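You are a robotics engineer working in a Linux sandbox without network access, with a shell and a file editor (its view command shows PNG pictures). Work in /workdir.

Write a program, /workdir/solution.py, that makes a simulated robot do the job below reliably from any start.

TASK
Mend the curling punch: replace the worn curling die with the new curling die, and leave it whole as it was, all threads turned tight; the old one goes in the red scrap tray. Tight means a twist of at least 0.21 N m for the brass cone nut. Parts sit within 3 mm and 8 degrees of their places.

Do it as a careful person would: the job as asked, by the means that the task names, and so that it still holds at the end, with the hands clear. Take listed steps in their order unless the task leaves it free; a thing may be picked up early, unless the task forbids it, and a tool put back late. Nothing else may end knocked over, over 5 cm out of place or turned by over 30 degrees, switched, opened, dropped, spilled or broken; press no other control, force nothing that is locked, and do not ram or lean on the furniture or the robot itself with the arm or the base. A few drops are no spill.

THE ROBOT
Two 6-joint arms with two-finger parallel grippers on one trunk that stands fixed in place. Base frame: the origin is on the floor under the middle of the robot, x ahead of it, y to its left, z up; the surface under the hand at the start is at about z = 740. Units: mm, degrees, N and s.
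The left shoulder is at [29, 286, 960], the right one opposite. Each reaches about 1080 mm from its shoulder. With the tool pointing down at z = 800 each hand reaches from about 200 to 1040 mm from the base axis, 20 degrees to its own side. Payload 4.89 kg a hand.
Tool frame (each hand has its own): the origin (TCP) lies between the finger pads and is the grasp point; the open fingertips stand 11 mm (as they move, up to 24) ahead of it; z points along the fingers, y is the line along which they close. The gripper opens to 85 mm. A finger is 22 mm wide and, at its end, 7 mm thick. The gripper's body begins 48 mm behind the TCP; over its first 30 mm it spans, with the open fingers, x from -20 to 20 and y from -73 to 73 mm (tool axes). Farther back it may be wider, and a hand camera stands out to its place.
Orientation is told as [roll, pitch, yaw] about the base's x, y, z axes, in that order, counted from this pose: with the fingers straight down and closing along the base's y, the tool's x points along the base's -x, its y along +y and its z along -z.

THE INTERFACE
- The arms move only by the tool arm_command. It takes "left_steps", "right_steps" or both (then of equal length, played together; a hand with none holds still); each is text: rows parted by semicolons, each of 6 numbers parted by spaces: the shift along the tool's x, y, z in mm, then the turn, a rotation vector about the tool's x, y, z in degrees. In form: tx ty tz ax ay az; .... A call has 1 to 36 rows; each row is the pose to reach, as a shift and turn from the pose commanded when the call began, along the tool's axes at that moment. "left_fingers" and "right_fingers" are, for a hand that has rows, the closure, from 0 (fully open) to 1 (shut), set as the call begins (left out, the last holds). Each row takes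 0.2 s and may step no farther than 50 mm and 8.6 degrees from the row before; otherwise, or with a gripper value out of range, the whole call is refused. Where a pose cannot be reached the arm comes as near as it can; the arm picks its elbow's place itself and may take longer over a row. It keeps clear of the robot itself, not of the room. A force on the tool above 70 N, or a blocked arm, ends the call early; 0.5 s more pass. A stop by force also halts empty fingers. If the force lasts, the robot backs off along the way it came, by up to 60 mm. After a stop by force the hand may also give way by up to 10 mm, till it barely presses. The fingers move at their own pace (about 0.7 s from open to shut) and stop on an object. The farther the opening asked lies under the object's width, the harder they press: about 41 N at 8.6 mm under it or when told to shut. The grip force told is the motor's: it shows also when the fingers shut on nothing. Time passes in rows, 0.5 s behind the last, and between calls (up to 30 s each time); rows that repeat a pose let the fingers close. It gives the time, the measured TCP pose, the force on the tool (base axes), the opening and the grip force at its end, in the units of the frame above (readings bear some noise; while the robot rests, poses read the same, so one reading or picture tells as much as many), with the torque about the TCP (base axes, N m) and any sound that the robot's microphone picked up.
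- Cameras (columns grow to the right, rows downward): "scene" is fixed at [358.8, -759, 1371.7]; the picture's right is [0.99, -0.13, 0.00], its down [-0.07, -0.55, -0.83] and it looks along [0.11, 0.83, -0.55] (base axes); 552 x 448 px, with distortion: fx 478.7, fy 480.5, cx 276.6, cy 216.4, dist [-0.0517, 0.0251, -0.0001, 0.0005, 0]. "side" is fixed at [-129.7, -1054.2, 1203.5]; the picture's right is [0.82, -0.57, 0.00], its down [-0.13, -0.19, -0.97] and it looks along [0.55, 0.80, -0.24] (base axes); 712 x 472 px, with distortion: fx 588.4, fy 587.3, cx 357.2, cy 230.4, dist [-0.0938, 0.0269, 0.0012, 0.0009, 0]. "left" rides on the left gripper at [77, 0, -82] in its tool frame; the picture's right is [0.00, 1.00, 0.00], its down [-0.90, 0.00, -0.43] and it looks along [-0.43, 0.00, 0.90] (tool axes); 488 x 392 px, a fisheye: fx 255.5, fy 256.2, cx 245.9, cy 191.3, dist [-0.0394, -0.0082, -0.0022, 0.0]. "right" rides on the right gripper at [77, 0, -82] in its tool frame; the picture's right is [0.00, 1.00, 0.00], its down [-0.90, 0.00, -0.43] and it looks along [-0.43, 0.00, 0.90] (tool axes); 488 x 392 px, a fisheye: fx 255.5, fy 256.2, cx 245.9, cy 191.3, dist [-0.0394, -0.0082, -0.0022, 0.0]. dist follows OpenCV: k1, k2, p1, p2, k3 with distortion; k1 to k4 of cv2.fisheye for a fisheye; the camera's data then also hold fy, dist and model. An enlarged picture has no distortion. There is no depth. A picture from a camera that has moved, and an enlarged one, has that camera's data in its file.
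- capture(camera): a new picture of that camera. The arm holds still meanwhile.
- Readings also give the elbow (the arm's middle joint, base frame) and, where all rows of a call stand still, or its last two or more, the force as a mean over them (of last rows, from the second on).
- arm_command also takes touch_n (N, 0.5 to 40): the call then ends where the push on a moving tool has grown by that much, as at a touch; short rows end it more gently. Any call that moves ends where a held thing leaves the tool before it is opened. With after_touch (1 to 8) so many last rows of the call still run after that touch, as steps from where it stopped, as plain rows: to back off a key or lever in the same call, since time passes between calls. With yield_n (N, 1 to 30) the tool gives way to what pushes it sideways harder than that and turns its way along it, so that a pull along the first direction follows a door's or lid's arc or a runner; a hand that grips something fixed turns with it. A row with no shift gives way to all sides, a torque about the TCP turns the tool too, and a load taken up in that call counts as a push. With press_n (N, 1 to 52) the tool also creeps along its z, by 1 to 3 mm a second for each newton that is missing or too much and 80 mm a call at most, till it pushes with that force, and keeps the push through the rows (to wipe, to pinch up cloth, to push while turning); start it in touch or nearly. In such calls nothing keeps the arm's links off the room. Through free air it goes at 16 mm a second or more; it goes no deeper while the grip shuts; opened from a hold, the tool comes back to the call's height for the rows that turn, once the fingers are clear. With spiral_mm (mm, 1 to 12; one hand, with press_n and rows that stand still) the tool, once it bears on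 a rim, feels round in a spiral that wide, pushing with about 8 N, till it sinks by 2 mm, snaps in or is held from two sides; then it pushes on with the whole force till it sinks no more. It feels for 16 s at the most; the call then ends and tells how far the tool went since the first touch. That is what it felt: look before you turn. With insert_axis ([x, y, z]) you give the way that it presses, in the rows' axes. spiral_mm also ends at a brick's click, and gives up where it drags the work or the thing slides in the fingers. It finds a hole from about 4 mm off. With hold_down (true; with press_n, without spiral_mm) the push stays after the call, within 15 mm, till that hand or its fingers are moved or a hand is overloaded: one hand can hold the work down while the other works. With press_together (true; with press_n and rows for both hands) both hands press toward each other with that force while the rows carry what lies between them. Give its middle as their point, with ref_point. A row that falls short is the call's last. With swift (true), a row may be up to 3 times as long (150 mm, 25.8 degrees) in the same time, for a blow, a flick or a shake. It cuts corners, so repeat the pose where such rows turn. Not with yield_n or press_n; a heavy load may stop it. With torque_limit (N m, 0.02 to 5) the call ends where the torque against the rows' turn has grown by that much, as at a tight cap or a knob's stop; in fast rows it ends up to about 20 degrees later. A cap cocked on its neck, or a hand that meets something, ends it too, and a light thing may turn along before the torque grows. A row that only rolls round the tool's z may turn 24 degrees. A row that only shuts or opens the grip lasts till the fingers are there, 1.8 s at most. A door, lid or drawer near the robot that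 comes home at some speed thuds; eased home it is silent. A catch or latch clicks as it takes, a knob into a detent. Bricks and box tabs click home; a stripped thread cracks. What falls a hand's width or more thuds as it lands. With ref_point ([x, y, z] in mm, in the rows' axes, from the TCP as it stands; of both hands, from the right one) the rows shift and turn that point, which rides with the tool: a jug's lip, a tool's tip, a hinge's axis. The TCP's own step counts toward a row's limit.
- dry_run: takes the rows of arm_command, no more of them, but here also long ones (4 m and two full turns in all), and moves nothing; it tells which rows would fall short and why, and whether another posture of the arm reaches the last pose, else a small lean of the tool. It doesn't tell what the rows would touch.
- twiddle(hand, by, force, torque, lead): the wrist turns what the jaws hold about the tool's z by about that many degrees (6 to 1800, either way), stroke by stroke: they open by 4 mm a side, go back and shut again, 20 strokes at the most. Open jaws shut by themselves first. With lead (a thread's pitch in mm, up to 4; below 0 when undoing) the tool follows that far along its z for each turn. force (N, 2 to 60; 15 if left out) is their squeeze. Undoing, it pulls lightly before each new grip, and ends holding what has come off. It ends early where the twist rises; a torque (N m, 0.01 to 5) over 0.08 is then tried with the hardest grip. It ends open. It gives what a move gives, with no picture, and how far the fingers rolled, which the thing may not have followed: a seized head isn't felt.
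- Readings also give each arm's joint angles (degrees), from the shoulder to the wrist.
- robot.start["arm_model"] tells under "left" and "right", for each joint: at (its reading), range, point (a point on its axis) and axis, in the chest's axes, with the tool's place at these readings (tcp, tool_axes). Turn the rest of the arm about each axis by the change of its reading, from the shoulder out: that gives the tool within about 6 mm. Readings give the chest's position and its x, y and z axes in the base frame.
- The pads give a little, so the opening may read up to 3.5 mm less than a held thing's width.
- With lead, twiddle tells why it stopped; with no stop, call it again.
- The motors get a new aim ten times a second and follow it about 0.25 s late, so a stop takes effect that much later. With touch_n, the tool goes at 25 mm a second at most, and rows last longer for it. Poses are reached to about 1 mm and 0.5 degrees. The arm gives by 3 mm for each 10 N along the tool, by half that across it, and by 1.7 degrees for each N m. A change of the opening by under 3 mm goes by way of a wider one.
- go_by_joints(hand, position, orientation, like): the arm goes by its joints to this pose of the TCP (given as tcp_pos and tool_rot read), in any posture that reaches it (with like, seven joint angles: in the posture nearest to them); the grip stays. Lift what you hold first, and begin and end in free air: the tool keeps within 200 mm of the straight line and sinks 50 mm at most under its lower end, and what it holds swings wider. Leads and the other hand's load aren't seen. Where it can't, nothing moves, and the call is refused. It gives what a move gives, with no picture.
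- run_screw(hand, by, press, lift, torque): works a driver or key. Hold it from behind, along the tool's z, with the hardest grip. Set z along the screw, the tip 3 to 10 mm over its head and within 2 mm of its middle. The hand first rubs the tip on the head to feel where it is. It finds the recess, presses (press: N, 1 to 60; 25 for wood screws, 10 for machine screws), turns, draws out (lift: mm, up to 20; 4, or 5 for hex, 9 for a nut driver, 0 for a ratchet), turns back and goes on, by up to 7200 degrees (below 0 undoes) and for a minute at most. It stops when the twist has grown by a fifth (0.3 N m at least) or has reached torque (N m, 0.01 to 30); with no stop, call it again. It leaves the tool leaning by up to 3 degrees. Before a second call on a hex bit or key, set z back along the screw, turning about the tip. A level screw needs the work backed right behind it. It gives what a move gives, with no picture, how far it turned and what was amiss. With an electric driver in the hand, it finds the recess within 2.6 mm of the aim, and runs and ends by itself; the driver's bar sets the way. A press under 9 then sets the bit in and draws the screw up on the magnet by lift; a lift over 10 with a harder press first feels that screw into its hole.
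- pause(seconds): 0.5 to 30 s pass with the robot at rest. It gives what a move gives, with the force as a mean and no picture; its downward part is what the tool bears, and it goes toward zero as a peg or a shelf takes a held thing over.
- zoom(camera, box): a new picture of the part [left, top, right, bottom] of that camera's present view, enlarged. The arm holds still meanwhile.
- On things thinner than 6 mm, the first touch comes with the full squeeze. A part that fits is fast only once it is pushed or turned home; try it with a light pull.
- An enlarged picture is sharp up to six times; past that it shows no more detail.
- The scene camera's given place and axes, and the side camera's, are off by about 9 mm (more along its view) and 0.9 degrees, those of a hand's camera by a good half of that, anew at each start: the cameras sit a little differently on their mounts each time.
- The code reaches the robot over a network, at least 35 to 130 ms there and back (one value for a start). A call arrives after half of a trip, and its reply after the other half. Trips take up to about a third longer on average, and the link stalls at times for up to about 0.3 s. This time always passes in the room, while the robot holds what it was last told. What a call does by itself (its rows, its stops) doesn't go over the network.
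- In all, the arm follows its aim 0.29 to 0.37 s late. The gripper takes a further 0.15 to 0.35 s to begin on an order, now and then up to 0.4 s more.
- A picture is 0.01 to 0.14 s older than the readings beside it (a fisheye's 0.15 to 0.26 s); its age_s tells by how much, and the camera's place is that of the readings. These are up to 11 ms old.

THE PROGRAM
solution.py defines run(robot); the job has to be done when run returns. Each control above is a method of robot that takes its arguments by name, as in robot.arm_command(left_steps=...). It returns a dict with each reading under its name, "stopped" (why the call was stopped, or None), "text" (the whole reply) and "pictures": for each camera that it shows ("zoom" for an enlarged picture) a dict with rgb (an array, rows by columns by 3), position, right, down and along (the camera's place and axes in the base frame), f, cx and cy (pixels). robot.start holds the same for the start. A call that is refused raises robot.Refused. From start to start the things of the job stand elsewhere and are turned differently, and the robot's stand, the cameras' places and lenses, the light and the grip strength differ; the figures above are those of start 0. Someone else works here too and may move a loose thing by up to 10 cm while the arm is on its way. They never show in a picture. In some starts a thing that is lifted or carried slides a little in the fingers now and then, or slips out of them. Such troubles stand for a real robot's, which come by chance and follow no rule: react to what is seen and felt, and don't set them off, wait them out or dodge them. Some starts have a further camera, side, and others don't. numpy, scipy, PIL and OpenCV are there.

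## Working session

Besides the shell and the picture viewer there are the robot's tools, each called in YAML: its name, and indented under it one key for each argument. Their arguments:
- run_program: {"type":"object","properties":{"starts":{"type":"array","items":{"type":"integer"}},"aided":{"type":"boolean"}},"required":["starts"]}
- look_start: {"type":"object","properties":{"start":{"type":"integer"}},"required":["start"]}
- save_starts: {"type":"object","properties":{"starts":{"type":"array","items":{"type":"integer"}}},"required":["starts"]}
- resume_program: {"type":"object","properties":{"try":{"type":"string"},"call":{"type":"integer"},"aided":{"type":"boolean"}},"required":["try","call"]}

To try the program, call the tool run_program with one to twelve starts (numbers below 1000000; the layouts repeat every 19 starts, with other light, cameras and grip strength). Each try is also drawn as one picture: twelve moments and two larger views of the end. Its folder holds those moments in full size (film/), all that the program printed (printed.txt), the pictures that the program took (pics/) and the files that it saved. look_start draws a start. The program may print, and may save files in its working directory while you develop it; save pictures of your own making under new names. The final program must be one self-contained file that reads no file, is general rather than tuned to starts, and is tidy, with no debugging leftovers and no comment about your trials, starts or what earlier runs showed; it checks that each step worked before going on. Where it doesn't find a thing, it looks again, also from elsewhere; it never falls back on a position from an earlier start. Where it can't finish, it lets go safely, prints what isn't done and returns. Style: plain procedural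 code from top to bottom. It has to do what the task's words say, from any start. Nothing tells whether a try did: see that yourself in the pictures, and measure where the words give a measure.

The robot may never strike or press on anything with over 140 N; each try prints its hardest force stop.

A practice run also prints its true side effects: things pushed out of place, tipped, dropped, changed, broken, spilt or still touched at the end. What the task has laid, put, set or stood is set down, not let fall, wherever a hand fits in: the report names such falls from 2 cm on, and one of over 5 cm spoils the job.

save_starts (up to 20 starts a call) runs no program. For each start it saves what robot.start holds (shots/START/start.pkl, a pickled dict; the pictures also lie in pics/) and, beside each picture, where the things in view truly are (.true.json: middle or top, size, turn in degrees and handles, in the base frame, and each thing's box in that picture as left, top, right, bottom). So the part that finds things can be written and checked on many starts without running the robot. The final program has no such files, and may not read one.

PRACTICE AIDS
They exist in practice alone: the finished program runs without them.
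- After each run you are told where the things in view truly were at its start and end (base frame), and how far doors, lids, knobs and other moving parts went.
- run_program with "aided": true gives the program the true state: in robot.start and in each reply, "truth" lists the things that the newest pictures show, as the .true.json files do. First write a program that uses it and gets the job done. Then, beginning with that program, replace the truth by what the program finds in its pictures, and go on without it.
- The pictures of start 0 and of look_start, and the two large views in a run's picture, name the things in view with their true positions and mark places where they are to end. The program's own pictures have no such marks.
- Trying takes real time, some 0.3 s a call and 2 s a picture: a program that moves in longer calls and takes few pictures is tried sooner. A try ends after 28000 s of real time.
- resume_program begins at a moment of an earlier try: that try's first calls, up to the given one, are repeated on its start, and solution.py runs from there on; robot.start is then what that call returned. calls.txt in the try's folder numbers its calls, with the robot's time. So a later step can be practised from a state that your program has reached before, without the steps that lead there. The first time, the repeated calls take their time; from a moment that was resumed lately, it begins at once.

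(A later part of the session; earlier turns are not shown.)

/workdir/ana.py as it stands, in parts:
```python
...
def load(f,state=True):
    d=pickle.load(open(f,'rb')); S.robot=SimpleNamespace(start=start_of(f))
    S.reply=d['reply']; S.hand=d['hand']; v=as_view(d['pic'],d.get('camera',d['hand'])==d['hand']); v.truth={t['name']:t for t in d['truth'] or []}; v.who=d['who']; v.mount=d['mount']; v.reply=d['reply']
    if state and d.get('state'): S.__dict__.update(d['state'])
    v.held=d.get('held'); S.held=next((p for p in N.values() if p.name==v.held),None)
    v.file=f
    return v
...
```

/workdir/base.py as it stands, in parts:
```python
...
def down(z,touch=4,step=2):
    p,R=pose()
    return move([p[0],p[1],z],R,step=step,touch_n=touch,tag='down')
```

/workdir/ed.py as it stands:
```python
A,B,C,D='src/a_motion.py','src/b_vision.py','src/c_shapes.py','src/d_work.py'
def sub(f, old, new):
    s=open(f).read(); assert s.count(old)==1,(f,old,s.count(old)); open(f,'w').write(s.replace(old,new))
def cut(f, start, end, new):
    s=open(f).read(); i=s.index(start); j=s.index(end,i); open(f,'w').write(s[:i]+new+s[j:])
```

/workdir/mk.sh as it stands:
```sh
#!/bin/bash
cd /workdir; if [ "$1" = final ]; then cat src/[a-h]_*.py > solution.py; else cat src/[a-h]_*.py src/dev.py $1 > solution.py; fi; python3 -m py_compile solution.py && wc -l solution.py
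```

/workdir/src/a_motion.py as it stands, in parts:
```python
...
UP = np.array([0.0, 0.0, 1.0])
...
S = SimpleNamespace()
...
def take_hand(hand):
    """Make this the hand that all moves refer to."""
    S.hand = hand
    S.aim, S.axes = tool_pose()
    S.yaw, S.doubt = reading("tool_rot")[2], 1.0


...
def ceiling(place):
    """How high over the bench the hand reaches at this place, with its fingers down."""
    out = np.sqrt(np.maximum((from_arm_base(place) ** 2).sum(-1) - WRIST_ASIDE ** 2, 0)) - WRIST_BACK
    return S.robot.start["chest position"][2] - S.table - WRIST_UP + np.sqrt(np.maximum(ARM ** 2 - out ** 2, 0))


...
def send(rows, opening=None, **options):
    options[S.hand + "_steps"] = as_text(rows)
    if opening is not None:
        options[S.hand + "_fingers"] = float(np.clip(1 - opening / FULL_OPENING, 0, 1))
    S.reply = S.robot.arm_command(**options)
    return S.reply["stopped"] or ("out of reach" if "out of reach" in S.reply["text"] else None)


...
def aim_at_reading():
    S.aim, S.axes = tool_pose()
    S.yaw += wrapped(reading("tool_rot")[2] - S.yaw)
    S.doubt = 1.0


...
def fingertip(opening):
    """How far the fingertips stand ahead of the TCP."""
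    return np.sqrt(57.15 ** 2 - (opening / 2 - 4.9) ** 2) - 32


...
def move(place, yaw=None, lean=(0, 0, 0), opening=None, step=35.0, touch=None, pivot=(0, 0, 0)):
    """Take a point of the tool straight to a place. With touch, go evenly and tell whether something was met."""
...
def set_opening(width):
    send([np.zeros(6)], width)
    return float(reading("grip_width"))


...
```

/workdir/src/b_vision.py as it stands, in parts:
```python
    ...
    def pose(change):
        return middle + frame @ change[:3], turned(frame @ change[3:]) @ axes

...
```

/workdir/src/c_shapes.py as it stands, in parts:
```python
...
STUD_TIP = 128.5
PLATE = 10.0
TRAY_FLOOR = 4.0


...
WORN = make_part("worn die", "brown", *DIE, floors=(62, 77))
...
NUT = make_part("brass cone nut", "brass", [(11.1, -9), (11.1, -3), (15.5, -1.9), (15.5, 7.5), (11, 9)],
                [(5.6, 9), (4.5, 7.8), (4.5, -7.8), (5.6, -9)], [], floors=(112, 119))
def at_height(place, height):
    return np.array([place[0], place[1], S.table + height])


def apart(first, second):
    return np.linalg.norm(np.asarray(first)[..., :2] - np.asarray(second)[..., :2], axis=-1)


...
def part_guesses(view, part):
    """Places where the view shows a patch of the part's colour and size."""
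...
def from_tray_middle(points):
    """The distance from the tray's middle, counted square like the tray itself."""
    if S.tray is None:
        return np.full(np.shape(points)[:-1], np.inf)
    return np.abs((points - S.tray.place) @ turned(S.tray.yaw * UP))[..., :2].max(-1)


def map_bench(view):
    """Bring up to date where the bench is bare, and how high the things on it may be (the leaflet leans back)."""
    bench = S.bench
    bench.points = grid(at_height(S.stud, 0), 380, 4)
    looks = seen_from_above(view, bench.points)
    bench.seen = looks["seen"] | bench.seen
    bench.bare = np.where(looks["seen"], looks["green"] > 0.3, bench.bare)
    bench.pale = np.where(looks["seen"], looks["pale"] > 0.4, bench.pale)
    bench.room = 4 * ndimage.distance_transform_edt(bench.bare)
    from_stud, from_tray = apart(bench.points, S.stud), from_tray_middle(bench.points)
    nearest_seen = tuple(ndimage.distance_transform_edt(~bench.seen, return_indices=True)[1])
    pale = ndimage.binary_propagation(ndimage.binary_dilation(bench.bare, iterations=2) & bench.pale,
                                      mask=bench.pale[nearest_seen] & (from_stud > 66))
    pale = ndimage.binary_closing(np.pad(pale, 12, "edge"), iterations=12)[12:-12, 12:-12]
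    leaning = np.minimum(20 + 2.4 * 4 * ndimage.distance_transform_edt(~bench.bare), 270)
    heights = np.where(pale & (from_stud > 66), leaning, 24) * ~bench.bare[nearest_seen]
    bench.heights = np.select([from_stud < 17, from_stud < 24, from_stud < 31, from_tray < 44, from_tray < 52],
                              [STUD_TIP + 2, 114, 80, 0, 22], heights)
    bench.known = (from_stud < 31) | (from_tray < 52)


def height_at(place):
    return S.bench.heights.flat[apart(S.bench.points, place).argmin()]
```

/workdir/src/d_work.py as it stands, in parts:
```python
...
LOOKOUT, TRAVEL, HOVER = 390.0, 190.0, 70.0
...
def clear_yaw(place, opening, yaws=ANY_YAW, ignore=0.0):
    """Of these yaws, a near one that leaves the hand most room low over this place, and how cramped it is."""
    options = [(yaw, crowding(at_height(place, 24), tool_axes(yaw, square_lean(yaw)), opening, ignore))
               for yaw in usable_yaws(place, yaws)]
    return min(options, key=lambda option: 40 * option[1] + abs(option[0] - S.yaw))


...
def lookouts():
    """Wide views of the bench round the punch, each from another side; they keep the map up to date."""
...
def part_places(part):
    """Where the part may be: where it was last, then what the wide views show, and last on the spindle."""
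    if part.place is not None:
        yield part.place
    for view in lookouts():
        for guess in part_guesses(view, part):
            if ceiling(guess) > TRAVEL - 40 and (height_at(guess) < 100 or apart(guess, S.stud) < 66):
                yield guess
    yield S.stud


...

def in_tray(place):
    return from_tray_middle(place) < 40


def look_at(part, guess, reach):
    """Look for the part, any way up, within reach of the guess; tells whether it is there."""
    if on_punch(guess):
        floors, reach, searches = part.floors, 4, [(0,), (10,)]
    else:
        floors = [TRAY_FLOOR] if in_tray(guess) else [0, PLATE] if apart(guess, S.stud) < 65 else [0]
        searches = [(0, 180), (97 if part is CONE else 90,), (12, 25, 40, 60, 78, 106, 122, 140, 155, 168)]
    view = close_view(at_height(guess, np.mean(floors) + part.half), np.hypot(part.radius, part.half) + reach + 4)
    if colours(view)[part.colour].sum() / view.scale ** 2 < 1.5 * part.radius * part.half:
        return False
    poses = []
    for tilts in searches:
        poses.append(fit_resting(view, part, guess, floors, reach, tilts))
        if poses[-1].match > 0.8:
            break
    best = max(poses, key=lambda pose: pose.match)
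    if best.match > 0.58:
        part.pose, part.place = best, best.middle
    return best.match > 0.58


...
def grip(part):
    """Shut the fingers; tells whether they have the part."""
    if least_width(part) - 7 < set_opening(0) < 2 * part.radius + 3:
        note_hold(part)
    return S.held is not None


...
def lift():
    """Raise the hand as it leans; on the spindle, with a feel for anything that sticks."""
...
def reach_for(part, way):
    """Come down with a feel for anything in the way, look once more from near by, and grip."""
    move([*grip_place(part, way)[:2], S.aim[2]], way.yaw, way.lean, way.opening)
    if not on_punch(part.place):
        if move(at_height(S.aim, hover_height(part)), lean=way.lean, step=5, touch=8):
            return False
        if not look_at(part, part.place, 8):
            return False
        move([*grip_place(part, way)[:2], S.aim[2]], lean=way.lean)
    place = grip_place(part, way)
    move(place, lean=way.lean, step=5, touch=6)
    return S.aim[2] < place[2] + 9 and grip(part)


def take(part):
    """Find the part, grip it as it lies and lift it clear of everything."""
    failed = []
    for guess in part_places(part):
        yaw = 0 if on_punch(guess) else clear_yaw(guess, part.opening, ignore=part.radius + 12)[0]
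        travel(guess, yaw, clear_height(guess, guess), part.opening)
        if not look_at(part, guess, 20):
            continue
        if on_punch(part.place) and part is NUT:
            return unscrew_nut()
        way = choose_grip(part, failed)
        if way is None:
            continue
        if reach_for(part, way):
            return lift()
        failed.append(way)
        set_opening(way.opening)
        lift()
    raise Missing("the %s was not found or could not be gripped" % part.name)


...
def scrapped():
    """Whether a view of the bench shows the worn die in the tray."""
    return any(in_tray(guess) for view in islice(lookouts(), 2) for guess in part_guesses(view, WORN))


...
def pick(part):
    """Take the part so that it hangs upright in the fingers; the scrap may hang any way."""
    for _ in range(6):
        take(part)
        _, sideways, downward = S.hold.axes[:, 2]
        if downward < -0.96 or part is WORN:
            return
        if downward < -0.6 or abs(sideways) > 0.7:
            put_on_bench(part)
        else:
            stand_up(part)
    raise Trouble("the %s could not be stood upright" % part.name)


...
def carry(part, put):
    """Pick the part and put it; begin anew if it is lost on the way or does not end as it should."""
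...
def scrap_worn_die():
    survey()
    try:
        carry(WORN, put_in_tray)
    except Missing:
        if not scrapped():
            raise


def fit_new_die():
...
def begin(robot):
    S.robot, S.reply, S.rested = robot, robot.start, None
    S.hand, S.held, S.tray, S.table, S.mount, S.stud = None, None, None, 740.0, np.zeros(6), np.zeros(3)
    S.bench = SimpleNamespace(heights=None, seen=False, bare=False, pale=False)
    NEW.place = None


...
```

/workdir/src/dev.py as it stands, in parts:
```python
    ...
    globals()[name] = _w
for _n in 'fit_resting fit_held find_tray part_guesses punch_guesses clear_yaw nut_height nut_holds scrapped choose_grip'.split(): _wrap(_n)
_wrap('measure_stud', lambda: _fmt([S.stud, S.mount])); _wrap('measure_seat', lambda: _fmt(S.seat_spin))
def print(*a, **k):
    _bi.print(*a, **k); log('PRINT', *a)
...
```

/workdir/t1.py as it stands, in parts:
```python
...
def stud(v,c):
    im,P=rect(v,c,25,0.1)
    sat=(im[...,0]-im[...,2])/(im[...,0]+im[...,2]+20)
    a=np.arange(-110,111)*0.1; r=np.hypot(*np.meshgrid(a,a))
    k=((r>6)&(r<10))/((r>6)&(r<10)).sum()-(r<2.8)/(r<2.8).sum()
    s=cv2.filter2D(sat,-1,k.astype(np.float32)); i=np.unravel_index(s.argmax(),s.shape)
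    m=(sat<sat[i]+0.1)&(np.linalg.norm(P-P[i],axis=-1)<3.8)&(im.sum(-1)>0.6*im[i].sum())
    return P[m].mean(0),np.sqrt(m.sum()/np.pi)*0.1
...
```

```bash
cd /workdir && pkill -f t21.py; grep -E "^#(18[3-9]|19[0-9]) move" runs/031_start53/log.txt | cut -c1-120 | head -12; python3 - <<'EOF'
from ed import *
sub(D,'''    best = max(poses, key=lambda pose: pose.match)
    if best.match > 0.58:
        part.pose, part.place = best, best.middle
    return best.match > 0.58
''','''    best, least = max(poses, key=lambda pose: pose.match), 0.58 if part is NUT else 0.72
    if best.match > least:
        part.pose, part.place = best, best.middle
    return best.match > least
''')
sub(D,'''        for guess in part_guesses(view, part):
            if ceiling(guess) > TRAVEL - 40 and (height_at(guess) < 100 or apart(guess, S.stud) < 66):
                yield guess
''','''        last_seen = part.pose
        for guess in part_guesses(view, part):
            if part.pose is not last_seen:
                break
            if ceiling(guess) > TRAVEL - 40 and (height_at(guess) < 100 or apart(guess, S.stud) < 66):
                yield guess
''')
sub(D,'''    """Where the part may be: where it was last, then what the wide views show, and last on the spindle."""''',
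'''    """Where the part may be: where it was last, then what fresh wide views show, and last on the spindle."""''')
sub(D,'''def in_tray(place):
    return from_tray_middle(place) < 40
''','''def in_tray(place):
    return from_tray_middle(place) < 48
''')
sub(D,'''        floors = [TRAY_FLOOR] if in_tray(guess) else [0, PLATE] if apart(guess, S.stud) < 65 else [0]
''','''        floors = [TRAY_FLOOR if in_tray(guess) else 0]
        floors += [TRAY_RIM] * (25 < from_tray_middle(guess) < 55) + [PLATE] * (apart(guess, S.stud) < 65)
''')
sub(C,'''TRAY_FLOOR = 4.0
''','''TRAY_FLOOR, TRAY_RIM = 4.0, 22.0
''')
sub(C,'''[STUD_TIP + 2, 114, 80, 0, 22], heights)''','''[STUD_TIP + 2, 114, 80, 0, TRAY_RIM], heights)''')
sub(D,'''    move(place, lean=way.lean, step=5, touch=6)
    return S.aim[2] < place[2] + 9 and grip(part)
''','''    if move(place, lean=way.lean, step=5, touch=6):
        move(S.aim + 3 * UP, lean=way.lean)
    return S.aim[2] < place[2] + 11 and grip(part)


def draw_from_walls(part):
    """Slide a part in the tray toward the middle, with the shut fingertips on its top, till the fingers fit beside it."""
    for _ in range(3):
        if not in_tray(part.place) or from_tray_middle(part.place) + part.radius < 34:
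            break
        set_opening(0)
        tips = [0, 0, fingertip(0)]
        move([*part.place[:2], S.aim[2]])
        if move(part.place, pivot=tips, step=4, touch=3):
            shift = S.axes.T @ ((S.tray.place - part.place) * [1, 1, 0])
            send([np.r_[share * shift, 0, 0, 0] for share in np.linspace(0, 1, 12)], press_n=7)
            aim_at_reading()
        move(at_height(S.aim, TRAVEL), step=12)
        set_opening(part.opening)
        if not look_at(part, S.tray.place, 26):
            return False
    return True
''')
sub(D,'''        if not look_at(part, guess, 20):
            continue
''','''        if not (look_at(part, guess, 20) and draw_from_walls(part)):
            continue
''')
sub(D,'''    """Take the part so that it hangs upright in the fingers; the scrap may hang any way."""''','''    """Take the part so that it hangs upright in the fingers; the scrap may hang upside down."""''')
sub(D,'''        if downward < -0.96 or part is WORN:
            return
''','''        if part is WORN:
            downward = -abs(downward)
        if downward < -0.96:
            return
''')
EOF
grep -n "in_tray(" src/*.py
```

```text
#185 move<travel<lookouts<survey t=331.0 p=[295.2, -58.8, 1130.5] r=[-0.1, 0.2, -24.1] F=[0.2, -0.3, -0.7] T=[0.0, 0.01,
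#186 move<travel<lookouts<survey t=333.1 p=[384.5, 59.9, 1129.3] r=[-0.2, 0.1, 0.1] F=[0.7, -0.4, 0.4] T=[-0.03, -0.01, 
#189 move<travel t=337.6 p=[294.5, -60.9, 929.3] r=[0.2, 0.1, 66.2] F=[0.6, 0.0, -0.1] T=[0.01, 0.01, 0.01] w=69.8 g=0.1
#190 move t=339.3 p=[296.5, -57.8, 819.5] r=[0.2, 0.1, 66.2] F=[-0.1, 0.3, 0.2] T=[-0.01, 0.01, -0.02] w=69.8 g=0.1 
#193 move t=343.1 p=[297.9, -57.4, 805.6] r=[0.1, 0.2, 66.1] F=[-0.3, 0.3, 0.2] T=[0.01, 0.05, 0.0] w=0.0 g=27.6 
#195 move t=347.3 p=[299.1, -57.6, 783.9] r=[0.1, 0.1, 66.1] F=[0.3, 0.5, 1.2] T=[0.0, -0.03, 0.0] w=0.0 g=27.9 stopped 
#196 move t=348.6 p=[298.7, -58.0, 783.9] r=[0.1, 0.1, 66.2] F=[-0.7, 1.3, 5.7] T=[0.1, -0.01, 0.02] w=0.0 g=24.8 
#197 move t=351.4 p=[302.4, -44.1, 783.7] r=[-0.1, 0.3, 66.2] F=[-0.4, -3.0, 7.3] T=[-0.03, 0.01, -0.02] w=0.0 g=24.8 
#198 move t=353.1 p=[303.4, -41.2, 818.7] r=[-0.1, -0.3, 66.2] F=[0.5, 0.5, -0.3] T=[0.01, 0.02, -0.01] w=0.0 g=27.5 
#199 move t=354.4 p=[302.8, -42.1, 819.5] r=[0.1, 0.2, 65.8] F=[-0.4, -0.4, -0.2] T=[-0.03, 0.0, -0.03] w=69.6 g=0.1 
src/d_work.py:177:def in_tray(place):
src/d_work.py:186:        floors = [TRAY_FLOOR if in_tray(guess) else 0]
src/d_work.py:306:        if not in_tray(part.place) or from_tray_middle(part.place) + part.radius < 34:
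src/d_work.py:424:def put_in_tray(part):
src/d_work.py:437:    return any(in_tray(guess) for view in islice(lookouts(), 2) for guess in part_guesses(view, WORN))
```

```bash
cd /workdir && python3 - <<'EOF'
from ed import *
sub(D,'''[TRAY_RIM] * (25 < from_tray_middle(guess) < 55) + [PLATE] * (apart(guess, S.stud) < 65)''','''[TRAY_RIM] * int(from_tray_middle(guess) < 55) + [PLATE] * int(apart(guess, S.stud) < 65)''')
sub(D,'''    """Slide a part in the tray toward the middle, with the shut fingertips on its top, till the fingers fit beside it."""''','''    """Slide a part in the tray to the middle, with the shut fingertips on its top; tells whether it is still seen."""''')
sub(D,'''        move([*part.place[:2], S.aim[2]])
        if move(part.place, pivot=tips''','''        move([*part.place[:2], S.aim[2]], clear_yaw((part.place + S.tray.place) / 2, part.opening)[0])
        if move(part.place, pivot=tips''')
sub(D,'''    return any(in_tray(guess) for view in islice(lookouts(), 2) for guess in part_guesses(view, WORN))''','''    return any(from_tray_middle(guess) < 30 for view in islice(lookouts(), 2) for guess in part_guesses(view, WORN))''')
sub(D,'''        if not scrapped():
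            raise
''','''        if not scrapped():
            raise
        print("Not done: the worn die fell into the tray and could not be taken up again to be set down.")
''')
EOF
cat > src/x_resume.py <<'EOF'

def _run(robot):
    begin(robot)
    robot.start = _pk.load(open('/workdir/runs/030_start63/start.pkl', 'rb'))
    take_hand('left')
    S.stud, S.mount = np.array([384.98, 110.02, 868.52]), np.array([3.27, 3.18, -10.0, 0.32, -0.14, 0.23])
    S.table = S.stud[2] - STUD_TIP; WORN.place = None
    carry(WORN, put_in_tray)
EOF
sed -i 's/scrapped choose_grip/scrapped choose_grip draw_from_walls/' src/dev.py; ./mk.sh src/x_resume.py
```

```text
1460 solution.py
```

resume_program:
  try: "026_start63"
  call: 146
  aided: true

```text
start 63: the program ran to its end; ended at 477 s after 58 calls; force stops 0; side effects: curl die old was dropped, not set down; picture: runs/032_start63/film.png
truly, at the start (base frame, mm): new curling die middle [459.0, 305.0, 748.0], turned -168.0 degrees; nylon pilot cone middle [385.0, 110.0, 835.0], turned -90.0 degrees; brass cone nut middle [385.0, 110.0, 861.0], turned -90.0 degrees; worn curling die middle [385.0, 110.0, 810.0], turned -90.0 degrees; red scrap tray top [351.0, 2.0, 744.0], turned -54.0 degrees; brass ejector middle [479.0, 495.0, 774.0], turned -90.0 degrees; brass ejector middle [537.0, 495.0, 774.0], turned -90.0 degrees; brass ejector middle [595.0, 495.0, 774.0], turned -90.0 degrees; brass ejector middle [653.0, 495.0, 774.0], turned -90.0 degrees; curling punch leaflet middle [649.0, 232.0, 873.0], turned -95.0 degrees; nylon cup mould middle [495.0, 578.0, 764.0], turned -90.0 degrees; nylon cup mould middle [592.0, 578.0, 764.0], turned -90.0 degrees; brass ejector middle [711.0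, 495.0, 774.0], turned -90.0 degrees; red scrap tray middle [351.0, 2.0, 751.0], turned -54.0 degrees; five-cup stack middle [600.0, -280.0, 773.0], turned -140.0 degrees; nylon cup mould middle [495.0, 675.0, 764.0], turned -90.0 degrees
truly, at the end (base frame, mm): new curling die middle [459.0, 305.0, 748.0], turned -168.0 degrees; nylon pilot cone middle [465.0, 198.0, 757.0], turned -90.0 degrees; brass cone nut middle [385.0, 222.0, 749.0], turned 165.0 degrees; worn curling die middle [346.0, -1.0, 752.0], turned -102.0 degrees; red scrap tray top [346.0, -1.0, 744.0], turned -53.0 degrees; five-cup stack middle [570.0, -375.0, 773.0], turned -70.0 degrees; red scrap tray middle [346.0, -1.0, 751.0], turned -53.0 degrees; curling punch leaflet middle [649.0, 232.0, 873.0], turned -95.0 degrees; five-cup stack middle [675.0, -365.0, 773.0], turned -15.0 degrees; five-cup stack middle [600.0, -280.0, 773.0], turned -140.0 degrees
robot time 476.9 real 300
```

```bash
cd /workdir && grep -v -E "part_guesses|clear_yaw|dry " runs/032_start63/log.txt | sed -E 's/new c.*\| worn/worn/; s/ T=\[[^]]*\]//' | cut -c1-190
```

```text
#1 move<travel<lookouts<part_places t=285.1 p=[376.2, -6.3, 1130.6] r=[-0.1, 0.2, -9.1] F=[-0.6, -0.2, -0.6] w=76.3 g=0.1 
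#2 move<travel<lookouts<part_places t=287.1 p=[386.1, 109.4, 1130.0] r=[0.1, 0.0, -0.1] F=[0.0, 0.5, 0.2] w=76.3 g=0.1 
#4 capture wide_view<lookouts<part_places<take worn  322 -18 763 y-6 t157 | red s 346 -1 751 y-53 t0
   >> find_tray place=[344.98, -3.98, 751.02] yaw=36 
#5 move<travel<take<pick t=292.4 p=[325.8, -17.1, 928.9] r=[0.3, -0.1, -44.8] F=[0.2, -0.4, -0.3] w=76.3 g=0.0 
#7 zoom close_view<look_at<take<pick worn  322 -18 763 y-6 t157 | red s 346 -1 751 y-53 t0
   >> fit_resting worn die middle=[324.13, -18.15, 752.02] axes=[0.0, -0.0, -1.0] match=0.62 
   >> fit_resting worn die middle=[328.23, -15.14, 791.01] axes=[0.99, 0.15, 0.01] match=0.24 
   >> fit_resting worn die middle=[322.37, -17.84, 762.44] axes=[-0.29, -0.27, -0.92] match=1.18 
#8 set_opening<draw_from_walls<take<pick t=325.4 p=[326.0, -16.8, 928.7] r=[0.3, -0.1, -44.7] F=[-0.1, -1.0, 0.3] w=0.3 g=33.4 
#9 move<draw_from_walls<take<pick t=327.3 p=[322.2, -17.0, 929.8] r=[0.0, -0.1, -30.0] F=[0.6, -0.7, 0.0] w=0.3 g=33.2 
#10 move<draw_from_walls<take<pick t=335.0 p=[322.3, -19.0, 799.1] r=[0.0, 0.0, -30.0] F=[0.9, 0.1, 0.6] w=0.3 g=32.6 stopped in row 35 (left hand): TOUCH
#11 draw_from_walls<take<pick<carry t=338.2 p=[343.5, -6.4, 789.0] r=[-0.2, -0.1, -30.0] F=[-3.2, -1.7, 7.3] w=0.3 g=30.6 
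#12 move<draw_from_walls<take<pick t=341.8 p=[344.5, -7.1, 927.1] r=[0.1, 0.2, -30.0] F=[-0.2, -0.6, 0.3] w=0.3 g=32.9 
#13 set_opening<draw_from_walls<take<pick t=343.7 p=[344.5, -7.1, 927.1] r=[0.1, 0.2, -30.0] F=[0.3, -0.1, -0.1] w=75.7 g=0.0 
#15 zoom close_view<look_at<draw_from_walls<take worn  332 -12 761 y-4 t162 | red s 346 -1 751 y-53 t0
   >> fit_resting worn die middle=[328.26, -10.07, 770.02] axes=[-0.0, -0.0, -1.0] match=0.68 
   >> fit_resting worn die middle=[318.83, -30.04, 772.78] axes=[0.79, 0.61, -0.01] match=0.26 
   >> fit_resting worn die middle=[332.26, -11.97, 759.96] axes=[-0.25, -0.19, -0.95] match=1.21 
#16 set_opening<draw_from_walls<take<pick t=376.8 p=[344.5, -7.1, 927.1] r=[0.1, 0.2, -30.0] F=[-0.7, 0.1, 0.0] w=0.0 g=33.2 
#17 move<draw_from_walls<take<pick t=379.0 p=[331.9, -10.3, 927.5] r=[0.1, 0.1, -0.1] F=[-0.8, -0.2, 0.1] w=0.0 g=33.1 
#18 move<draw_from_walls<take<pick t=386.8 p=[332.8, -11.1, 796.2] r=[0.1, 0.2, -0.2] F=[0.3, 0.2, 1.2] w=0.0 g=33.2 stopped in row 35 (left hand): TOUCH
#19 draw_from_walls<take<pick<carry t=390.0 p=[344.3, -2.9, 783.7] r=[0.1, 0.1, -0.2] F=[-2.1, -0.9, 2.6] w=0.0 g=31.2 
#20 move<draw_from_walls<take<pick t=393.6 p=[344.4, -4.2, 929.6] r=[0.0, 0.0, -0.2] F=[0.1, -0.5, 0.3] w=0.0 g=33.2 
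#21 set_opening<draw_from_walls<take<pick t=395.4 p=[344.4, -4.1, 929.6] r=[0.0, 0.0, -0.2] F=[1.1, 0.0, -0.1] w=75.4 g=0.1 
#23 zoom close_view<look_at<draw_from_walls<take worn  333 -10 752 y-3 t180 | red s 346 -1 751 y-53 t0
   >> fit_resting worn die middle=[332.93, -10.03, 752.02] axes=[-0.0, -0.0, -1.0] match=1.27 
#24 set_opening<draw_from_walls<take<pick t=401.4 p=[344.4, -4.1, 929.6] r=[0.0, 0.0, -0.2] F=[-0.2, -0.3, -0.4] w=0.0 g=33.2 
#25 move<draw_from_walls<take<pick t=403.1 p=[333.8, -10.9, 928.5] r=[0.0, 0.0, 0.3] F=[-0.3, 0.2, 0.7] w=0.0 g=32.9 
#26 move<draw_from_walls<take<pick t=411.3 p=[332.7, -9.4, 788.5] r=[0.0, 0.0, 0.3] F=[-0.3, -0.2, -0.3] w=0.0 g=32.9 
#27 move<draw_from_walls<take<pick t=412.7 p=[332.8, -9.2, 783.7] r=[0.0, 0.0, 0.3] F=[0.5, -1.0, 0.3] w=0.0 g=30.8 stopped in row 3 (left hand): TOUCH
#28 draw_from_walls<take<pick<carry t=415.9 p=[343.8, -3.2, 783.6] r=[-0.1, 0.2, 0.3] F=[-1.9, -1.8, 5.0] w=0.0 g=30.7 
#29 move<draw_from_walls<take<pick t=419.7 p=[343.0, -1.3, 927.6] r=[0.3, -0.5, 0.3] F=[-0.6, 0.6, 0.2] w=0.0 g=33.0 
#30 set_opening<draw_from_walls<take<pick t=421.8 p=[342.9, -1.2, 927.5] r=[0.3, -0.5, 0.3] F=[-0.2, 0.3, -0.1] w=76.1 g=0.1 
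#32 zoom close_view<look_at<draw_from_walls<take worn  344 -4 752 y-3 t180 | red s 346 -1 751 y-53 t0
   >> fit_resting worn die middle=[344.2, -3.99, 752.02] axes=[-0.0, -0.0, -1.0] match=1.27 
   >> draw_from_walls worn die True 
   >> choose_grip worn die yaw=90.30 lean=[-12.0, -0.06, 0.0] opening=72.01 cost=20.91 
#34 move<reach_for<take<pick t=429.7 p=[344.5, -2.1, 926.9] r=[-0.2, 12.0, 90.0] F=[-0.3, 0.2, -0.5] w=72.0 g=0.1 
#35 move<reach_for<take<pick t=435.1 p=[343.8, -2.5, 814.8] r=[-0.2, 12.0, 90.0] F=[-0.1, 0.2, -0.5] w=72.0 g=0.0 
#37 zoom close_view<look_at<reach_for<take worn  344 -4 752 y-3 t180 | red s 346 -1 751 y-53 t0
   >> fit_resting worn die middle=[344.07, -3.84, 752.02] axes=[0.0, -0.0, -1.0] match=1.28 
#38 move<reach_for<take<pick t=439.1 p=[344.0, -2.3, 814.8] r=[-0.2, 12.0, 90.0] F=[0.7, -0.8, -0.2] w=72.0 g=0.0 
#39 move<reach_for<take<pick t=442.0 p=[344.4, -1.4, 768.3] r=[-0.2, 12.0, 90.0] F=[0.1, 0.0, 0.9] w=72.0 g=0.0 
#40 set_opening<grip<reach_for<take t=444.1 p=[344.7, -1.5, 768.2] r=[0.0, 12.1, 90.1] F=[-0.3, -0.3, 0.3] w=58.2 g=40.4 
#41 move<lift<take<pick t=446.9 p=[343.8, -1.3, 930.4] r=[0.0, 12.1, 90.1] F=[-0.1, 0.7, -3.5] w=58.2 g=41.0 
#42 move<travel<tray_stands<put_in_tray t=451.0 p=[370.4, -9.0, 929.8] r=[0.1, 0.0, -9.1] F=[-0.7, 0.5, -2.9] w=58.2 g=40.4 
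#44 capture wide_view<tray_stands<put_in_tray<carry worn  371 -9 914 y-102 t168 | red s 346 -1 751 y-53 t0
   >> find_tray place=[346.98, -1.98, 751.02] yaw=36 
#45 move<travel<put_in_tray<carry t=454.4 p=[348.0, -2.4, 931.2] r=[0.1, 0.0, -9.0] F=[-0.1, 0.4, -2.8] w=58.2 g=40.5 
#47 zoom close_view<look_in_hand<set_down<put_in_tray worn  349 -2 915 y-102 t168 | red s 346 -1 751 y-53 t0
   >> fit_held worn die middle=[-0.95, 0.21, 16.74] axes=[-0.21, -0.0, 0.98] match=0.84 
#48 move<bring<set_down<put_in_tray t=458.9 p=[348.7, -2.9, 825.4] r=[-0.2, 12.1, -9.1] F=[0.3, 0.3, -2.9] w=58.2 g=40.6 
#49 move<bring<set_down<put_in_tray t=462.4 p=[349.4, -2.6, 775.6] r=[-0.2, 12.1, -9.2] F=[0.7, 0.2, -2.3] w=58.2 g=40.9 
#50 move<bring<set_down<put_in_tray t=464.6 p=[349.0, -1.9, 768.3] r=[-0.2, 12.1, -9.2] F=[0.3, 0.2, -2.7] w=58.2 g=39.8 stopped in row 8 (left hand): TOUCH
#51 set_opening<release<set_down<put_in_tray t=466.1 p=[349.1, -1.9, 768.4] r=[-0.2, 12.1, -9.2] F=[-0.9, -0.2, -0.2] w=68.4 g=0.0 
#52 move<look_back<put_in_tray<carry t=468.1 p=[349.0, -2.0, 814.7] r=[-0.2, 0.1, -9.1] F=[0.0, -0.6, -0.2] w=68.4 g=0.0 
#54 zoom close_view<look_at<look_back<put_in_tray worn  346 -1 752 y-102 t180 | red s 346 -1 751 y-53 t0
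   >> fit_resting worn die middle=[346.37, -1.27, 752.02] axes=[-0.0, -0.0, -1.0] match=1.27 
#55 move<travel<lookouts<scrapped t=473.8 p=[349.9, -3.8, 1130.1] r=[-0.2, 0.1, -9.1] F=[-0.5, 0.1, 0.0] w=68.4 g=0.0 
#56 move<travel<lookouts<scrapped t=475.8 p=[384.0, 109.8, 1128.5] r=[-0.1, -0.1, 0.0] F=[-0.4, -0.7, -0.3] w=68.4 g=0.1 
#58 capture wide_view<lookouts<scrapped<put_in_tray worn  346 -1 752 y-102 t180 | red s 346 -1 751 y-53 t0
   >> find_tray place=[344.98, -3.98, 751.02] yaw=36 
   >> scrapped True 
   >> PRINT robot time 476.9 real 300
```

```bash
cd /workdir && sed -i 's/    carry(WORN, put_in_tray)/    carry(WORN, put_on_bench); carry(WORN, put_in_tray)/' src/x_resume.py && ./mk.sh src/x_resume.py; grep -E "measure_stud|put_in_tray|tray_stands" runs/031_start53/log.txt | cut -c1-170 | tail -14;  grep -E "^#1[45][0-9] " runs/030_start59/log.txt | sed -E 's/new c.*\| worn/worn/; s/ T=\[[^]]*\]//' | cut -c1-170
```

```text
1460 solution.py
#28 move<measure_stud<find_punch t=40.7 p=[385.7, 59.6, 903.5] r=[-0.1, 0.0, -31.8] F=[1.1, 0.3, 0.2] T=[0.0, 0.06, -0.02] w=85.2 g=0.2 
#30 zoom close_view<measure_stud<find_punch new c 316 135 748 y111 t0 | nylon 385 60 835 y-90 t0 | brass 385 60 861 y-90 t0 | worn  385 60 810 y-90 t0 | red s 297 -56 751
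   >> measure_stud True [[384.73, 59.9, 868.74], [-4.71, -0.98, 5.41, 0.13, -0.48, 0.18]]
#142 move<travel<tray_stands<put_in_tray t=260.3 p=[316.0, -68.2, 930.2] r=[0.0, 0.0, -24.0] F=[0.4, 0.3, -2.7] T=[-0.02, 0.02, -0.03] w=57.9 g=34.7 
#144 capture wide_view<tray_stands<put_in_tray<carry new c 316 135 748 y111 t0 | nylon 456 152 757 y-90 t0 | brass 392 203 749 y122 t0 | worn  316 -68 915 y-114 t0 | red 
#145 move<travel<put_in_tray<carry t=263.6 p=[298.9, -57.7, 930.6] r=[0.0, 0.0, -24.0] F=[0.9, -0.9, -2.0] T=[0.01, 0.0, -0.02] w=57.9 g=34.7 
#147 zoom close_view<look_in_hand<set_down<put_in_tray new c 316 135 748 y111 t0 | nylon 456 152 757 y-90 t0 | brass 392 203 749 y122 t0 | worn  299 -58 915 y-114 t0 | re
#148 move<bring<set_down<put_in_tray t=268.2 p=[297.5, -56.6, 825.5] r=[0.0, -0.1, -24.0] F=[-0.2, 0.2, -3.0] T=[0.01, -0.01, 0.05] w=57.9 g=34.8 
#149 move<bring<set_down<put_in_tray t=271.5 p=[297.6, -57.1, 776.1] r=[0.0, 0.0, -24.0] F=[0.6, 0.7, -2.6] T=[0.0, 0.03, -0.02] w=57.9 g=34.4 
#150 move<bring<set_down<put_in_tray t=273.9 p=[297.5, -57.0, 767.5] r=[0.0, 0.0, -24.0] F=[-0.1, -0.1, -3.0] T=[-0.02, 0.03, 0.01] w=57.9 g=34.8 stopped in row 9 (left h
#151 set_opening<release<set_down<put_in_tray t=275.3 p=[297.5, -57.0, 767.5] r=[0.0, 0.0, -24.0] F=[0.1, -0.8, 0.0] T=[-0.02, -0.03, 0.01] w=68.4 g=0.1 
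#152 move<look_back<put_in_tray<carry t=277.2 p=[298.8, -57.0, 815.4] r=[0.0, 0.0, -24.0] F=[0.4, -0.4, -0.5] T=[0.01, 0.04, 0.01] w=68.4 g=0.0 
#154 zoom close_view<look_at<look_back<put_in_tray new c 316 135 748 y111 t0 | nylon 456 152 757 y-90 t0 | brass 392 203 749 y122 t0 | worn  298 -57 752 y-114 t0 | red s 
#158 capture wide_view<lookouts<scrapped<put_in_tray new c 316 135 748 y111 t0 | nylon 456 152 757 y-90 t0 | brass 392 203 749 y122 t0 | worn  298 -57 752 y-114 t0 | red 
#140 move<reach_for<take<pick t=261.9 p=[384.2, 61.7, 824.6] r=[0.0, -0.1, 0.0] F=[-0.5, 0.6, -0.4] w=71.8 g=0.0 
#141 set_opening<grip<reach_for<take t=264.1 p=[384.4, 60.7, 825.1] r=[-0.1, -0.1, 0.0] F=[-2.5, -1.9, -0.3] w=57.8 g=41.2 
#142 move<lift<take<pick t=269.3 p=[384.4, 61.2, 930.4] r=[-0.1, -0.1, 0.0] F=[-0.4, 1.1, -3.7] w=57.8 g=41.3 
#143 move<travel<tray_stands t=271.3 p=[438.8, -28.6, 930.5] r=[0.1, 0.2, 30.1] F=[0.1, 0.0, -2.7] w=57.8 g=41.2 
#145 capture wide_view<tray_stands worn  439 -28 915 y-60 t0 | red s 418 -39 751 y-106 t0
#146 move<travel t=274.6 p=[419.0, -38.2, 929.7] r=[0.1, 0.2, 30.0] F=[-0.4, 0.1, -4.2] w=57.8 g=41.9 
#147 move t=276.4 p=[420.2, -39.5, 850.7] r=[0.1, 0.2, 30.0] F=[-0.7, -0.3, -2.9] w=57.8 g=41.1 
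#148 set_opening<release t=278.1 p=[420.1, -39.4, 850.8] r=[0.1, 0.2, 30.0] F=[0.7, 0.4, 0.3] w=75.3 g=0.1 heard: thud
#149 move<lift t=280.1 p=[418.6, -39.0, 930.3] r=[0.1, 0.2, 30.0] F=[-0.6, -0.4, 0.0] w=75.3 g=0.2 
#150 move<travel<lookouts<part_places t=282.5 p=[418.6, -39.1, 1129.5] r=[-0.2, 0.1, 30.0] F=[0.1, -0.2, 0.1] w=75.3 g=0.0 
#151 move<travel<lookouts<part_places t=284.5 p=[386.2, 60.7, 1130.3] r=[-0.3, 0.0, 0.0] F=[0.3, -0.7, -0.2] w=75.3 g=0.1 
#153 capture wide_view<lookouts<part_places<take worn  421 -39 752 y-60 t0 | red s 418 -39 751 y-106 t0
#154 move<travel<take<pick t=289.2 p=[419.6, -39.2, 930.2] r=[-0.1, -0.1, 30.0] F=[0.2, 0.2, -0.5] w=75.3 g=0.1 
#156 zoom close_view<look_at<take<pick worn  421 -39 752 y-60 t0 | red s 418 -39 751 y-106 t0
#157 dry within_reach<choose_grip<take<pick every row is in reach
#158 move<reach_for<take<pick t=294.2 p=[417.6, -40.8, 930.3] r=[-0.1, -12.0, 30.0] F=[0.4, 1.1, -0.2] w=71.7 g=0.1 
#159 move<reach_for<take<pick t=299.8 p=[418.6, -40.1, 815.6] r=[-0.1, -12.0, 30.0] F=[0.1, -0.1, -0.9] w=71.7 g=0.0 
```

resume_program:
  try: "026_start63"
  call: 146
  aided: true

```text
start 63: the program ran to its end; ended at 547 s after 95 calls; force stops 0; side effects: curl die old was dropped, not set down; picture: runs/033_start63/film.png
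truly, at the start (base frame, mm): new curling die middle [459.0, 305.0, 748.0], turned -168.0 degrees; nylon pilot cone middle [385.0, 110.0, 835.0], turned -90.0 degrees; brass cone nut middle [385.0, 110.0, 861.0], turned -90.0 degrees; worn curling die middle [385.0, 110.0, 810.0], turned -90.0 degrees; red scrap tray top [351.0, 2.0, 744.0], turned -54.0 degrees; brass ejector middle [479.0, 495.0, 774.0], turned -90.0 degrees; brass ejector middle [537.0, 495.0, 774.0], turned -90.0 degrees; brass ejector middle [595.0, 495.0, 774.0], turned -90.0 degrees; brass ejector middle [653.0, 495.0, 774.0], turned -90.0 degrees; curling punch leaflet middle [649.0, 232.0, 873.0], turned -95.0 degrees; nylon cup mould middle [495.0, 578.0, 764.0], turned -90.0 degrees; nylon cup mould middle [592.0, 578.0, 764.0], turned -90.0 degrees; brass ejector middle [711.0, 495.0, 774.0], turned -90.0 degrees; red scrap tray middle [351.0, 2.0, 751.0], turned -54.0 degrees; five-cup stack middle [600.0, -280.0, 773.0], turned -140.0 degrees; nylon cup mould middle [495.0, 675.0, 764.0], turned -90.0 degrees
truly, at the end (base frame, mm): new curling die middle [459.0, 305.0, 748.0], turned -168.0 degrees; nylon pilot cone middle [465.0, 198.0, 757.0], turned -90.0 degrees; brass cone nut middle [385.0, 222.0, 749.0], turned 165.0 degrees; worn curling die middle [347.0, -1.0, 752.0], turned -30.0 degrees; red scrap tray top [346.0, -1.0, 744.0], turned -53.0 degrees; five-cup stack middle [570.0, -375.0, 773.0], turned -70.0 degrees; red scrap tray middle [346.0, -1.0, 751.0], turned -53.0 degrees; curling punch leaflet middle [649.0, 232.0, 873.0], turned -95.0 degrees; five-cup stack middle [675.0, -365.0, 773.0], turned -15.0 degrees; five-cup stack middle [600.0, -280.0,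 773.0], turned -140.0 degrees
robot time 546.7 real 393
```

```bash
cd /workdir && cat > src/x_r53.py <<'EOF'

def _resume(robot):
    begin(robot)
    robot.start = _pk.load(open('/workdir/runs/031_start53/start.pkl', 'rb'))
    take_hand('left')
    S.stud, S.mount = np.array([384.73, 59.9, 868.74]), np.array([-4.71, -0.98, 5.41, 0.13, -0.48, 0.18])
    S.table = S.stud[2] - STUD_TIP; WORN.place = None
def _fall(height, where=None):
    if where is not None: move(at_height(where, 190))
    move(at_height(S.aim, height)); set_opening(76); print(S.reply['text'][-60:]); S.reply = S.robot.pause(seconds=2); lift()
def _run(robot):
    _resume(robot)
    TEST
EOF
sed 's/TEST/_fall(110)/' src/x_r53.py > /tmp/t.py; ./mk.sh /tmp/t.py
```

```text
1465 solution.py
```

resume_program:
  try: "031_start53"
  call: 145

```text
start 53: the program ran to its end; ended at 271 s after 4 calls; force stops 0; side effects: curl die old was dropped, not set down; picture: runs/034_start53/film.png
truly, at the start (base frame, mm): new curling die middle [316.0, 135.0, 748.0], turned 111.0 degrees; nylon pilot cone middle [385.0, 60.0, 835.0], turned -90.0 degrees; brass cone nut middle [385.0, 60.0, 861.0], turned -90.0 degrees; worn curling die middle [385.0, 60.0, 810.0], turned -90.0 degrees; red scrap tray top [297.0, -56.0, 744.0], turned -70.0 degrees; brass ejector middle [653.0, 445.0, 774.0], turned -90.0 degrees; brass ejector middle [711.0, 445.0, 774.0], turned -90.0 degrees; brass ejector middle [595.0, 445.0, 774.0], turned -90.0 degrees; brass ejector middle [537.0, 445.0, 774.0], turned -90.0 degrees; blue clamp bell middle [695.0, 524.0, 765.0], turned -90.0 degrees; brass ejector middle [479.0, 445.0, 774.0], turned -90.0 degrees; nylon cup mould middle [592.0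, 528.0, 764.0], turned -90.0 degrees; nylon cup mould middle [689.0, 625.0, 764.0], turned -90.0 degrees; nylon cup mould middle [495.0, 528.0, 764.0], turned -90.0 degrees; five-cup stack middle [600.0, -330.0, 773.0], turned -140.0 degrees; nylon cup mould middle [592.0, 625.0, 764.0], turned -90.0 degrees
truly, at the end (base frame, mm): new curling die middle [316.0, 135.0, 748.0], turned 111.0 degrees; nylon pilot cone middle [457.0, 152.0, 757.0], turned -90.0 degrees; brass cone nut middle [392.0, 204.0, 749.0], turned 121.0 degrees; worn curling die middle [298.0, -57.0, 752.0], turned -113.0 degrees; red scrap tray top [297.0, -56.0, 744.0], turned -70.0 degrees; red scrap tray middle [297.0, -56.0, 751.0], turned -70.0 degrees; five-cup stack middle [570.0, -425.0, 773.0], turned -70.0 degrees; curling punch leaflet middle [643.0, 102.0, 873.0], turned -88.0 degrees; five-cup stack middle [600.0, -330.0, 773.0], turned -140.0 degrees; five-cup stack middle [675.0, -415.0, 773.0], turned -15.0 degrees
.0, 0.0, 0.0], [0.0, 1.0, 0.0], [0.0, 0.0, 1.0]]
heard: thud
robot time 270.9 real 6
```

```bash
cd /workdir && sed 's/TEST/_fall(190); carry(WORN, put_in_tray)/' src/x_r53.py > /tmp/t.py; ./mk.sh /tmp/t.py
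```

```text
1465 solution.py
```

resume_program:
  try: "031_start53"
  call: 145

```text
start 53: the program ran to its end; ended at 336 s after 37 calls; force stops 0; side effects: curl die old was dropped, not set down; picture: runs/035_start53/film.png
truly, at the start (base frame, mm): new curling die middle [316.0, 135.0, 748.0], turned 111.0 degrees; nylon pilot cone middle [385.0, 60.0, 835.0], turned -90.0 degrees; brass cone nut middle [385.0, 60.0, 861.0], turned -90.0 degrees; worn curling die middle [385.0, 60.0, 810.0], turned -90.0 degrees; red scrap tray top [297.0, -56.0, 744.0], turned -70.0 degrees; brass ejector middle [653.0, 445.0, 774.0], turned -90.0 degrees; brass ejector middle [711.0, 445.0, 774.0], turned -90.0 degrees; brass ejector middle [595.0, 445.0, 774.0], turned -90.0 degrees; brass ejector middle [537.0, 445.0, 774.0], turned -90.0 degrees; blue clamp bell middle [695.0, 524.0, 765.0], turned -90.0 degrees; brass ejector middle [479.0, 445.0, 774.0], turned -90.0 degrees; nylon cup mould middle [592.0, 528.0, 764.0], turned -90.0 degrees; nylon cup mould middle [689.0, 625.0, 764.0], turned -90.0 degrees; nylon cup mould middle [495.0, 528.0, 764.0], turned -90.0 degrees; five-cup stack middle [600.0, -330.0, 773.0], turned -140.0 degrees; nylon cup mould middle [592.0, 625.0, 764.0], turned -90.0 degrees
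truly, at the end (base frame, mm): new curling die middle [316.0, 135.0, 748.0], turned 111.0 degrees; nylon pilot cone middle [457.0, 152.0, 757.0], turned -90.0 degrees; brass cone nut middle [392.0, 204.0, 749.0], turned 121.0 degrees; worn curling die middle [299.0, -56.0, 752.0], turned 144.0 degrees; red scrap tray top [297.0, -56.0, 744.0], turned -70.0 degrees; five-cup stack middle [570.0, -425.0, 773.0], turned -70.0 degrees; curling punch leaflet middle [643.0, 102.0, 873.0], turned -88.0 degrees; red scrap tray middle [297.0, -56.0, 751.0], turned -70.0 degrees; five-cup stack middle [600.0, -330.0, 773.0], turned -140.0 degrees; five-cup stack middle [675.0, -415.0, 773.0], turned -15.0 degrees
.0, 0.0, 0.0], [0.0, 1.0, 0.0], [0.0, 0.0, 1.0]]
heard: thud
robot time 335.9 real 78
```

```bash
cd /workdir && sed 's/TEST/_fall(110); carry(WORN, put_in_tray)/' src/x_r53.py > /tmp/t.py; ./mk.sh /tmp/t.py
```

```text
1465 solution.py
```

resume_program:
  try: "031_start53"
  call: 145

```text
start 53: the program ran to its end; ended at 331 s after 37 calls; force stops 0; side effects: none; picture: runs/036_start53/film.png
truly, at the start (base frame, mm): new curling die middle [316.0, 135.0, 748.0], turned 111.0 degrees; nylon pilot cone middle [385.0, 60.0, 835.0], turned -90.0 degrees; brass cone nut middle [385.0, 60.0, 861.0], turned -90.0 degrees; worn curling die middle [385.0, 60.0, 810.0], turned -90.0 degrees; red scrap tray top [297.0, -56.0, 744.0], turned -70.0 degrees; brass ejector middle [653.0, 445.0, 774.0], turned -90.0 degrees; brass ejector middle [711.0, 445.0, 774.0], turned -90.0 degrees; brass ejector middle [595.0, 445.0, 774.0], turned -90.0 degrees; brass ejector middle [537.0, 445.0, 774.0], turned -90.0 degrees; blue clamp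 bell middle [695.0, 524.0, 765.0], turned -90.0 degrees; brass ejector middle [479.0, 445.0, 774.0], turned -90.0 degrees; nylon cup mould middle [592.0, 528.0, 764.0], turned -90.0 degrees; nylon cup mould middle [689.0, 625.0, 764.0], turned -90.0 degrees; nylon cup mould middle [495.0, 528.0, 764.0], turned -90.0 degrees; five-cup stack middle [600.0, -330.0, 773.0], turned -140.0 degrees; nylon cup mould middle [592.0, 625.0, 764.0], turned -90.0 degrees
truly, at the end (base frame, mm): new curling die middle [316.0, 135.0, 748.0], turned 111.0 degrees; nylon pilot cone middle [457.0, 152.0, 757.0], turned -90.0 degrees; brass cone nut middle [392.0, 204.0, 749.0], turned 121.0 degrees; worn curling die middle [296.0, -56.0, 752.0], turned -107.0 degrees; red scrap tray top [297.0, -56.0, 744.0], turned -70.0 degrees; five-cup stack middle [570.0, -425.0, 773.0], turned -70.0 degrees; curling punch leaflet middle [643.0, 102.0, 873.0], turned -88.0 degrees; red scrap tray middle [297.0, -56.0, 751.0], turned -70.0 degrees; five-cup stack middle [600.0, -330.0, 773.0], turned -140.0 degrees; five-cup stack middle [675.0, -415.0, 773.0], turned -15.0 degrees
.0, 0.0, 0.0], [0.0, 1.0, 0.0], [0.0, 0.0, 1.0]]
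heard: thud
robot time 330.4 real 73
```

```bash
cd /workdir && sed 's/TEST/_fall(190, [420, -60]); carry(WORN, put_in_tray)/' src/x_r53.py > /tmp/t.py; ./mk.sh /tmp/t.py
```

```text
1465 solution.py
```

resume_program:
  try: "031_start53"
  call: 145

```text
start 53: the program ran to its end; ended at 331 s after 37 calls; force stops 0; side effects: none; picture: runs/037_start53/film.png
truly, at the start (base frame, mm): new curling die middle [316.0, 135.0, 748.0], turned 111.0 degrees; nylon pilot cone middle [385.0, 60.0, 835.0], turned -90.0 degrees; brass cone nut middle [385.0, 60.0, 861.0], turned -90.0 degrees; worn curling die middle [385.0, 60.0, 810.0], turned -90.0 degrees; red scrap tray top [297.0, -56.0, 744.0], turned -70.0 degrees; brass ejector middle [653.0, 445.0, 774.0], turned -90.0 degrees; brass ejector middle [711.0, 445.0, 774.0], turned -90.0 degrees; brass ejector middle [595.0, 445.0, 774.0], turned -90.0 degrees; brass ejector middle [537.0, 445.0, 774.0], turned -90.0 degrees; blue clamp bell middle [695.0, 524.0, 765.0], turned -90.0 degrees; brass ejector middle [479.0, 445.0, 774.0], turned -90.0 degrees; nylon cup mould middle [592.0, 528.0, 764.0], turned -90.0 degrees; nylon cup mould middle [689.0, 625.0, 764.0], turned -90.0 degrees; nylon cup mould middle [495.0, 528.0, 764.0], turned -90.0 degrees; five-cup stack middle [600.0, -330.0, 773.0], turned -140.0 degrees; nylon cup mould middle [592.0, 625.0, 764.0], turned -90.0 degrees
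truly, at the end (base frame, mm): new curling die middle [316.0, 135.0, 748.0], turned 111.0 degrees; nylon pilot cone middle [457.0, 152.0, 757.0], turned -90.0 degrees; brass cone nut middle [392.0, 204.0, 749.0], turned 121.0 degrees; worn curling die middle [296.0, -56.0, 752.0], turned -47.0 degrees; red scrap tray top [297.0, -56.0, 744.0], turned -70.0 degrees; five-cup stack middle [570.0, -425.0, 773.0], turned -70.0 degrees; curling punch leaflet middle [643.0, 102.0, 873.0], turned -88.0 degrees; red scrap tray middle [297.0, -56.0, 751.0], turned -70.0 degrees; five-cup stack middle [600.0, -330.0, 773.0], turned -140.0 degrees; five-cup stack middle [675.0, -415.0, 773.0], turned -15.0 degrees
.0, 0.0, 0.0], [0.0, 1.0, 0.0], [0.0, 0.0, 1.0]]
heard: thud
robot time 331.3 real 66
```

```bash
cd /workdir && sed 's/TEST/_fall(162); carry(WORN, put_in_tray)/' src/x_r53.py > /tmp/t.py; ./mk.sh /tmp/t.py
```

```text
1465 solution.py
```

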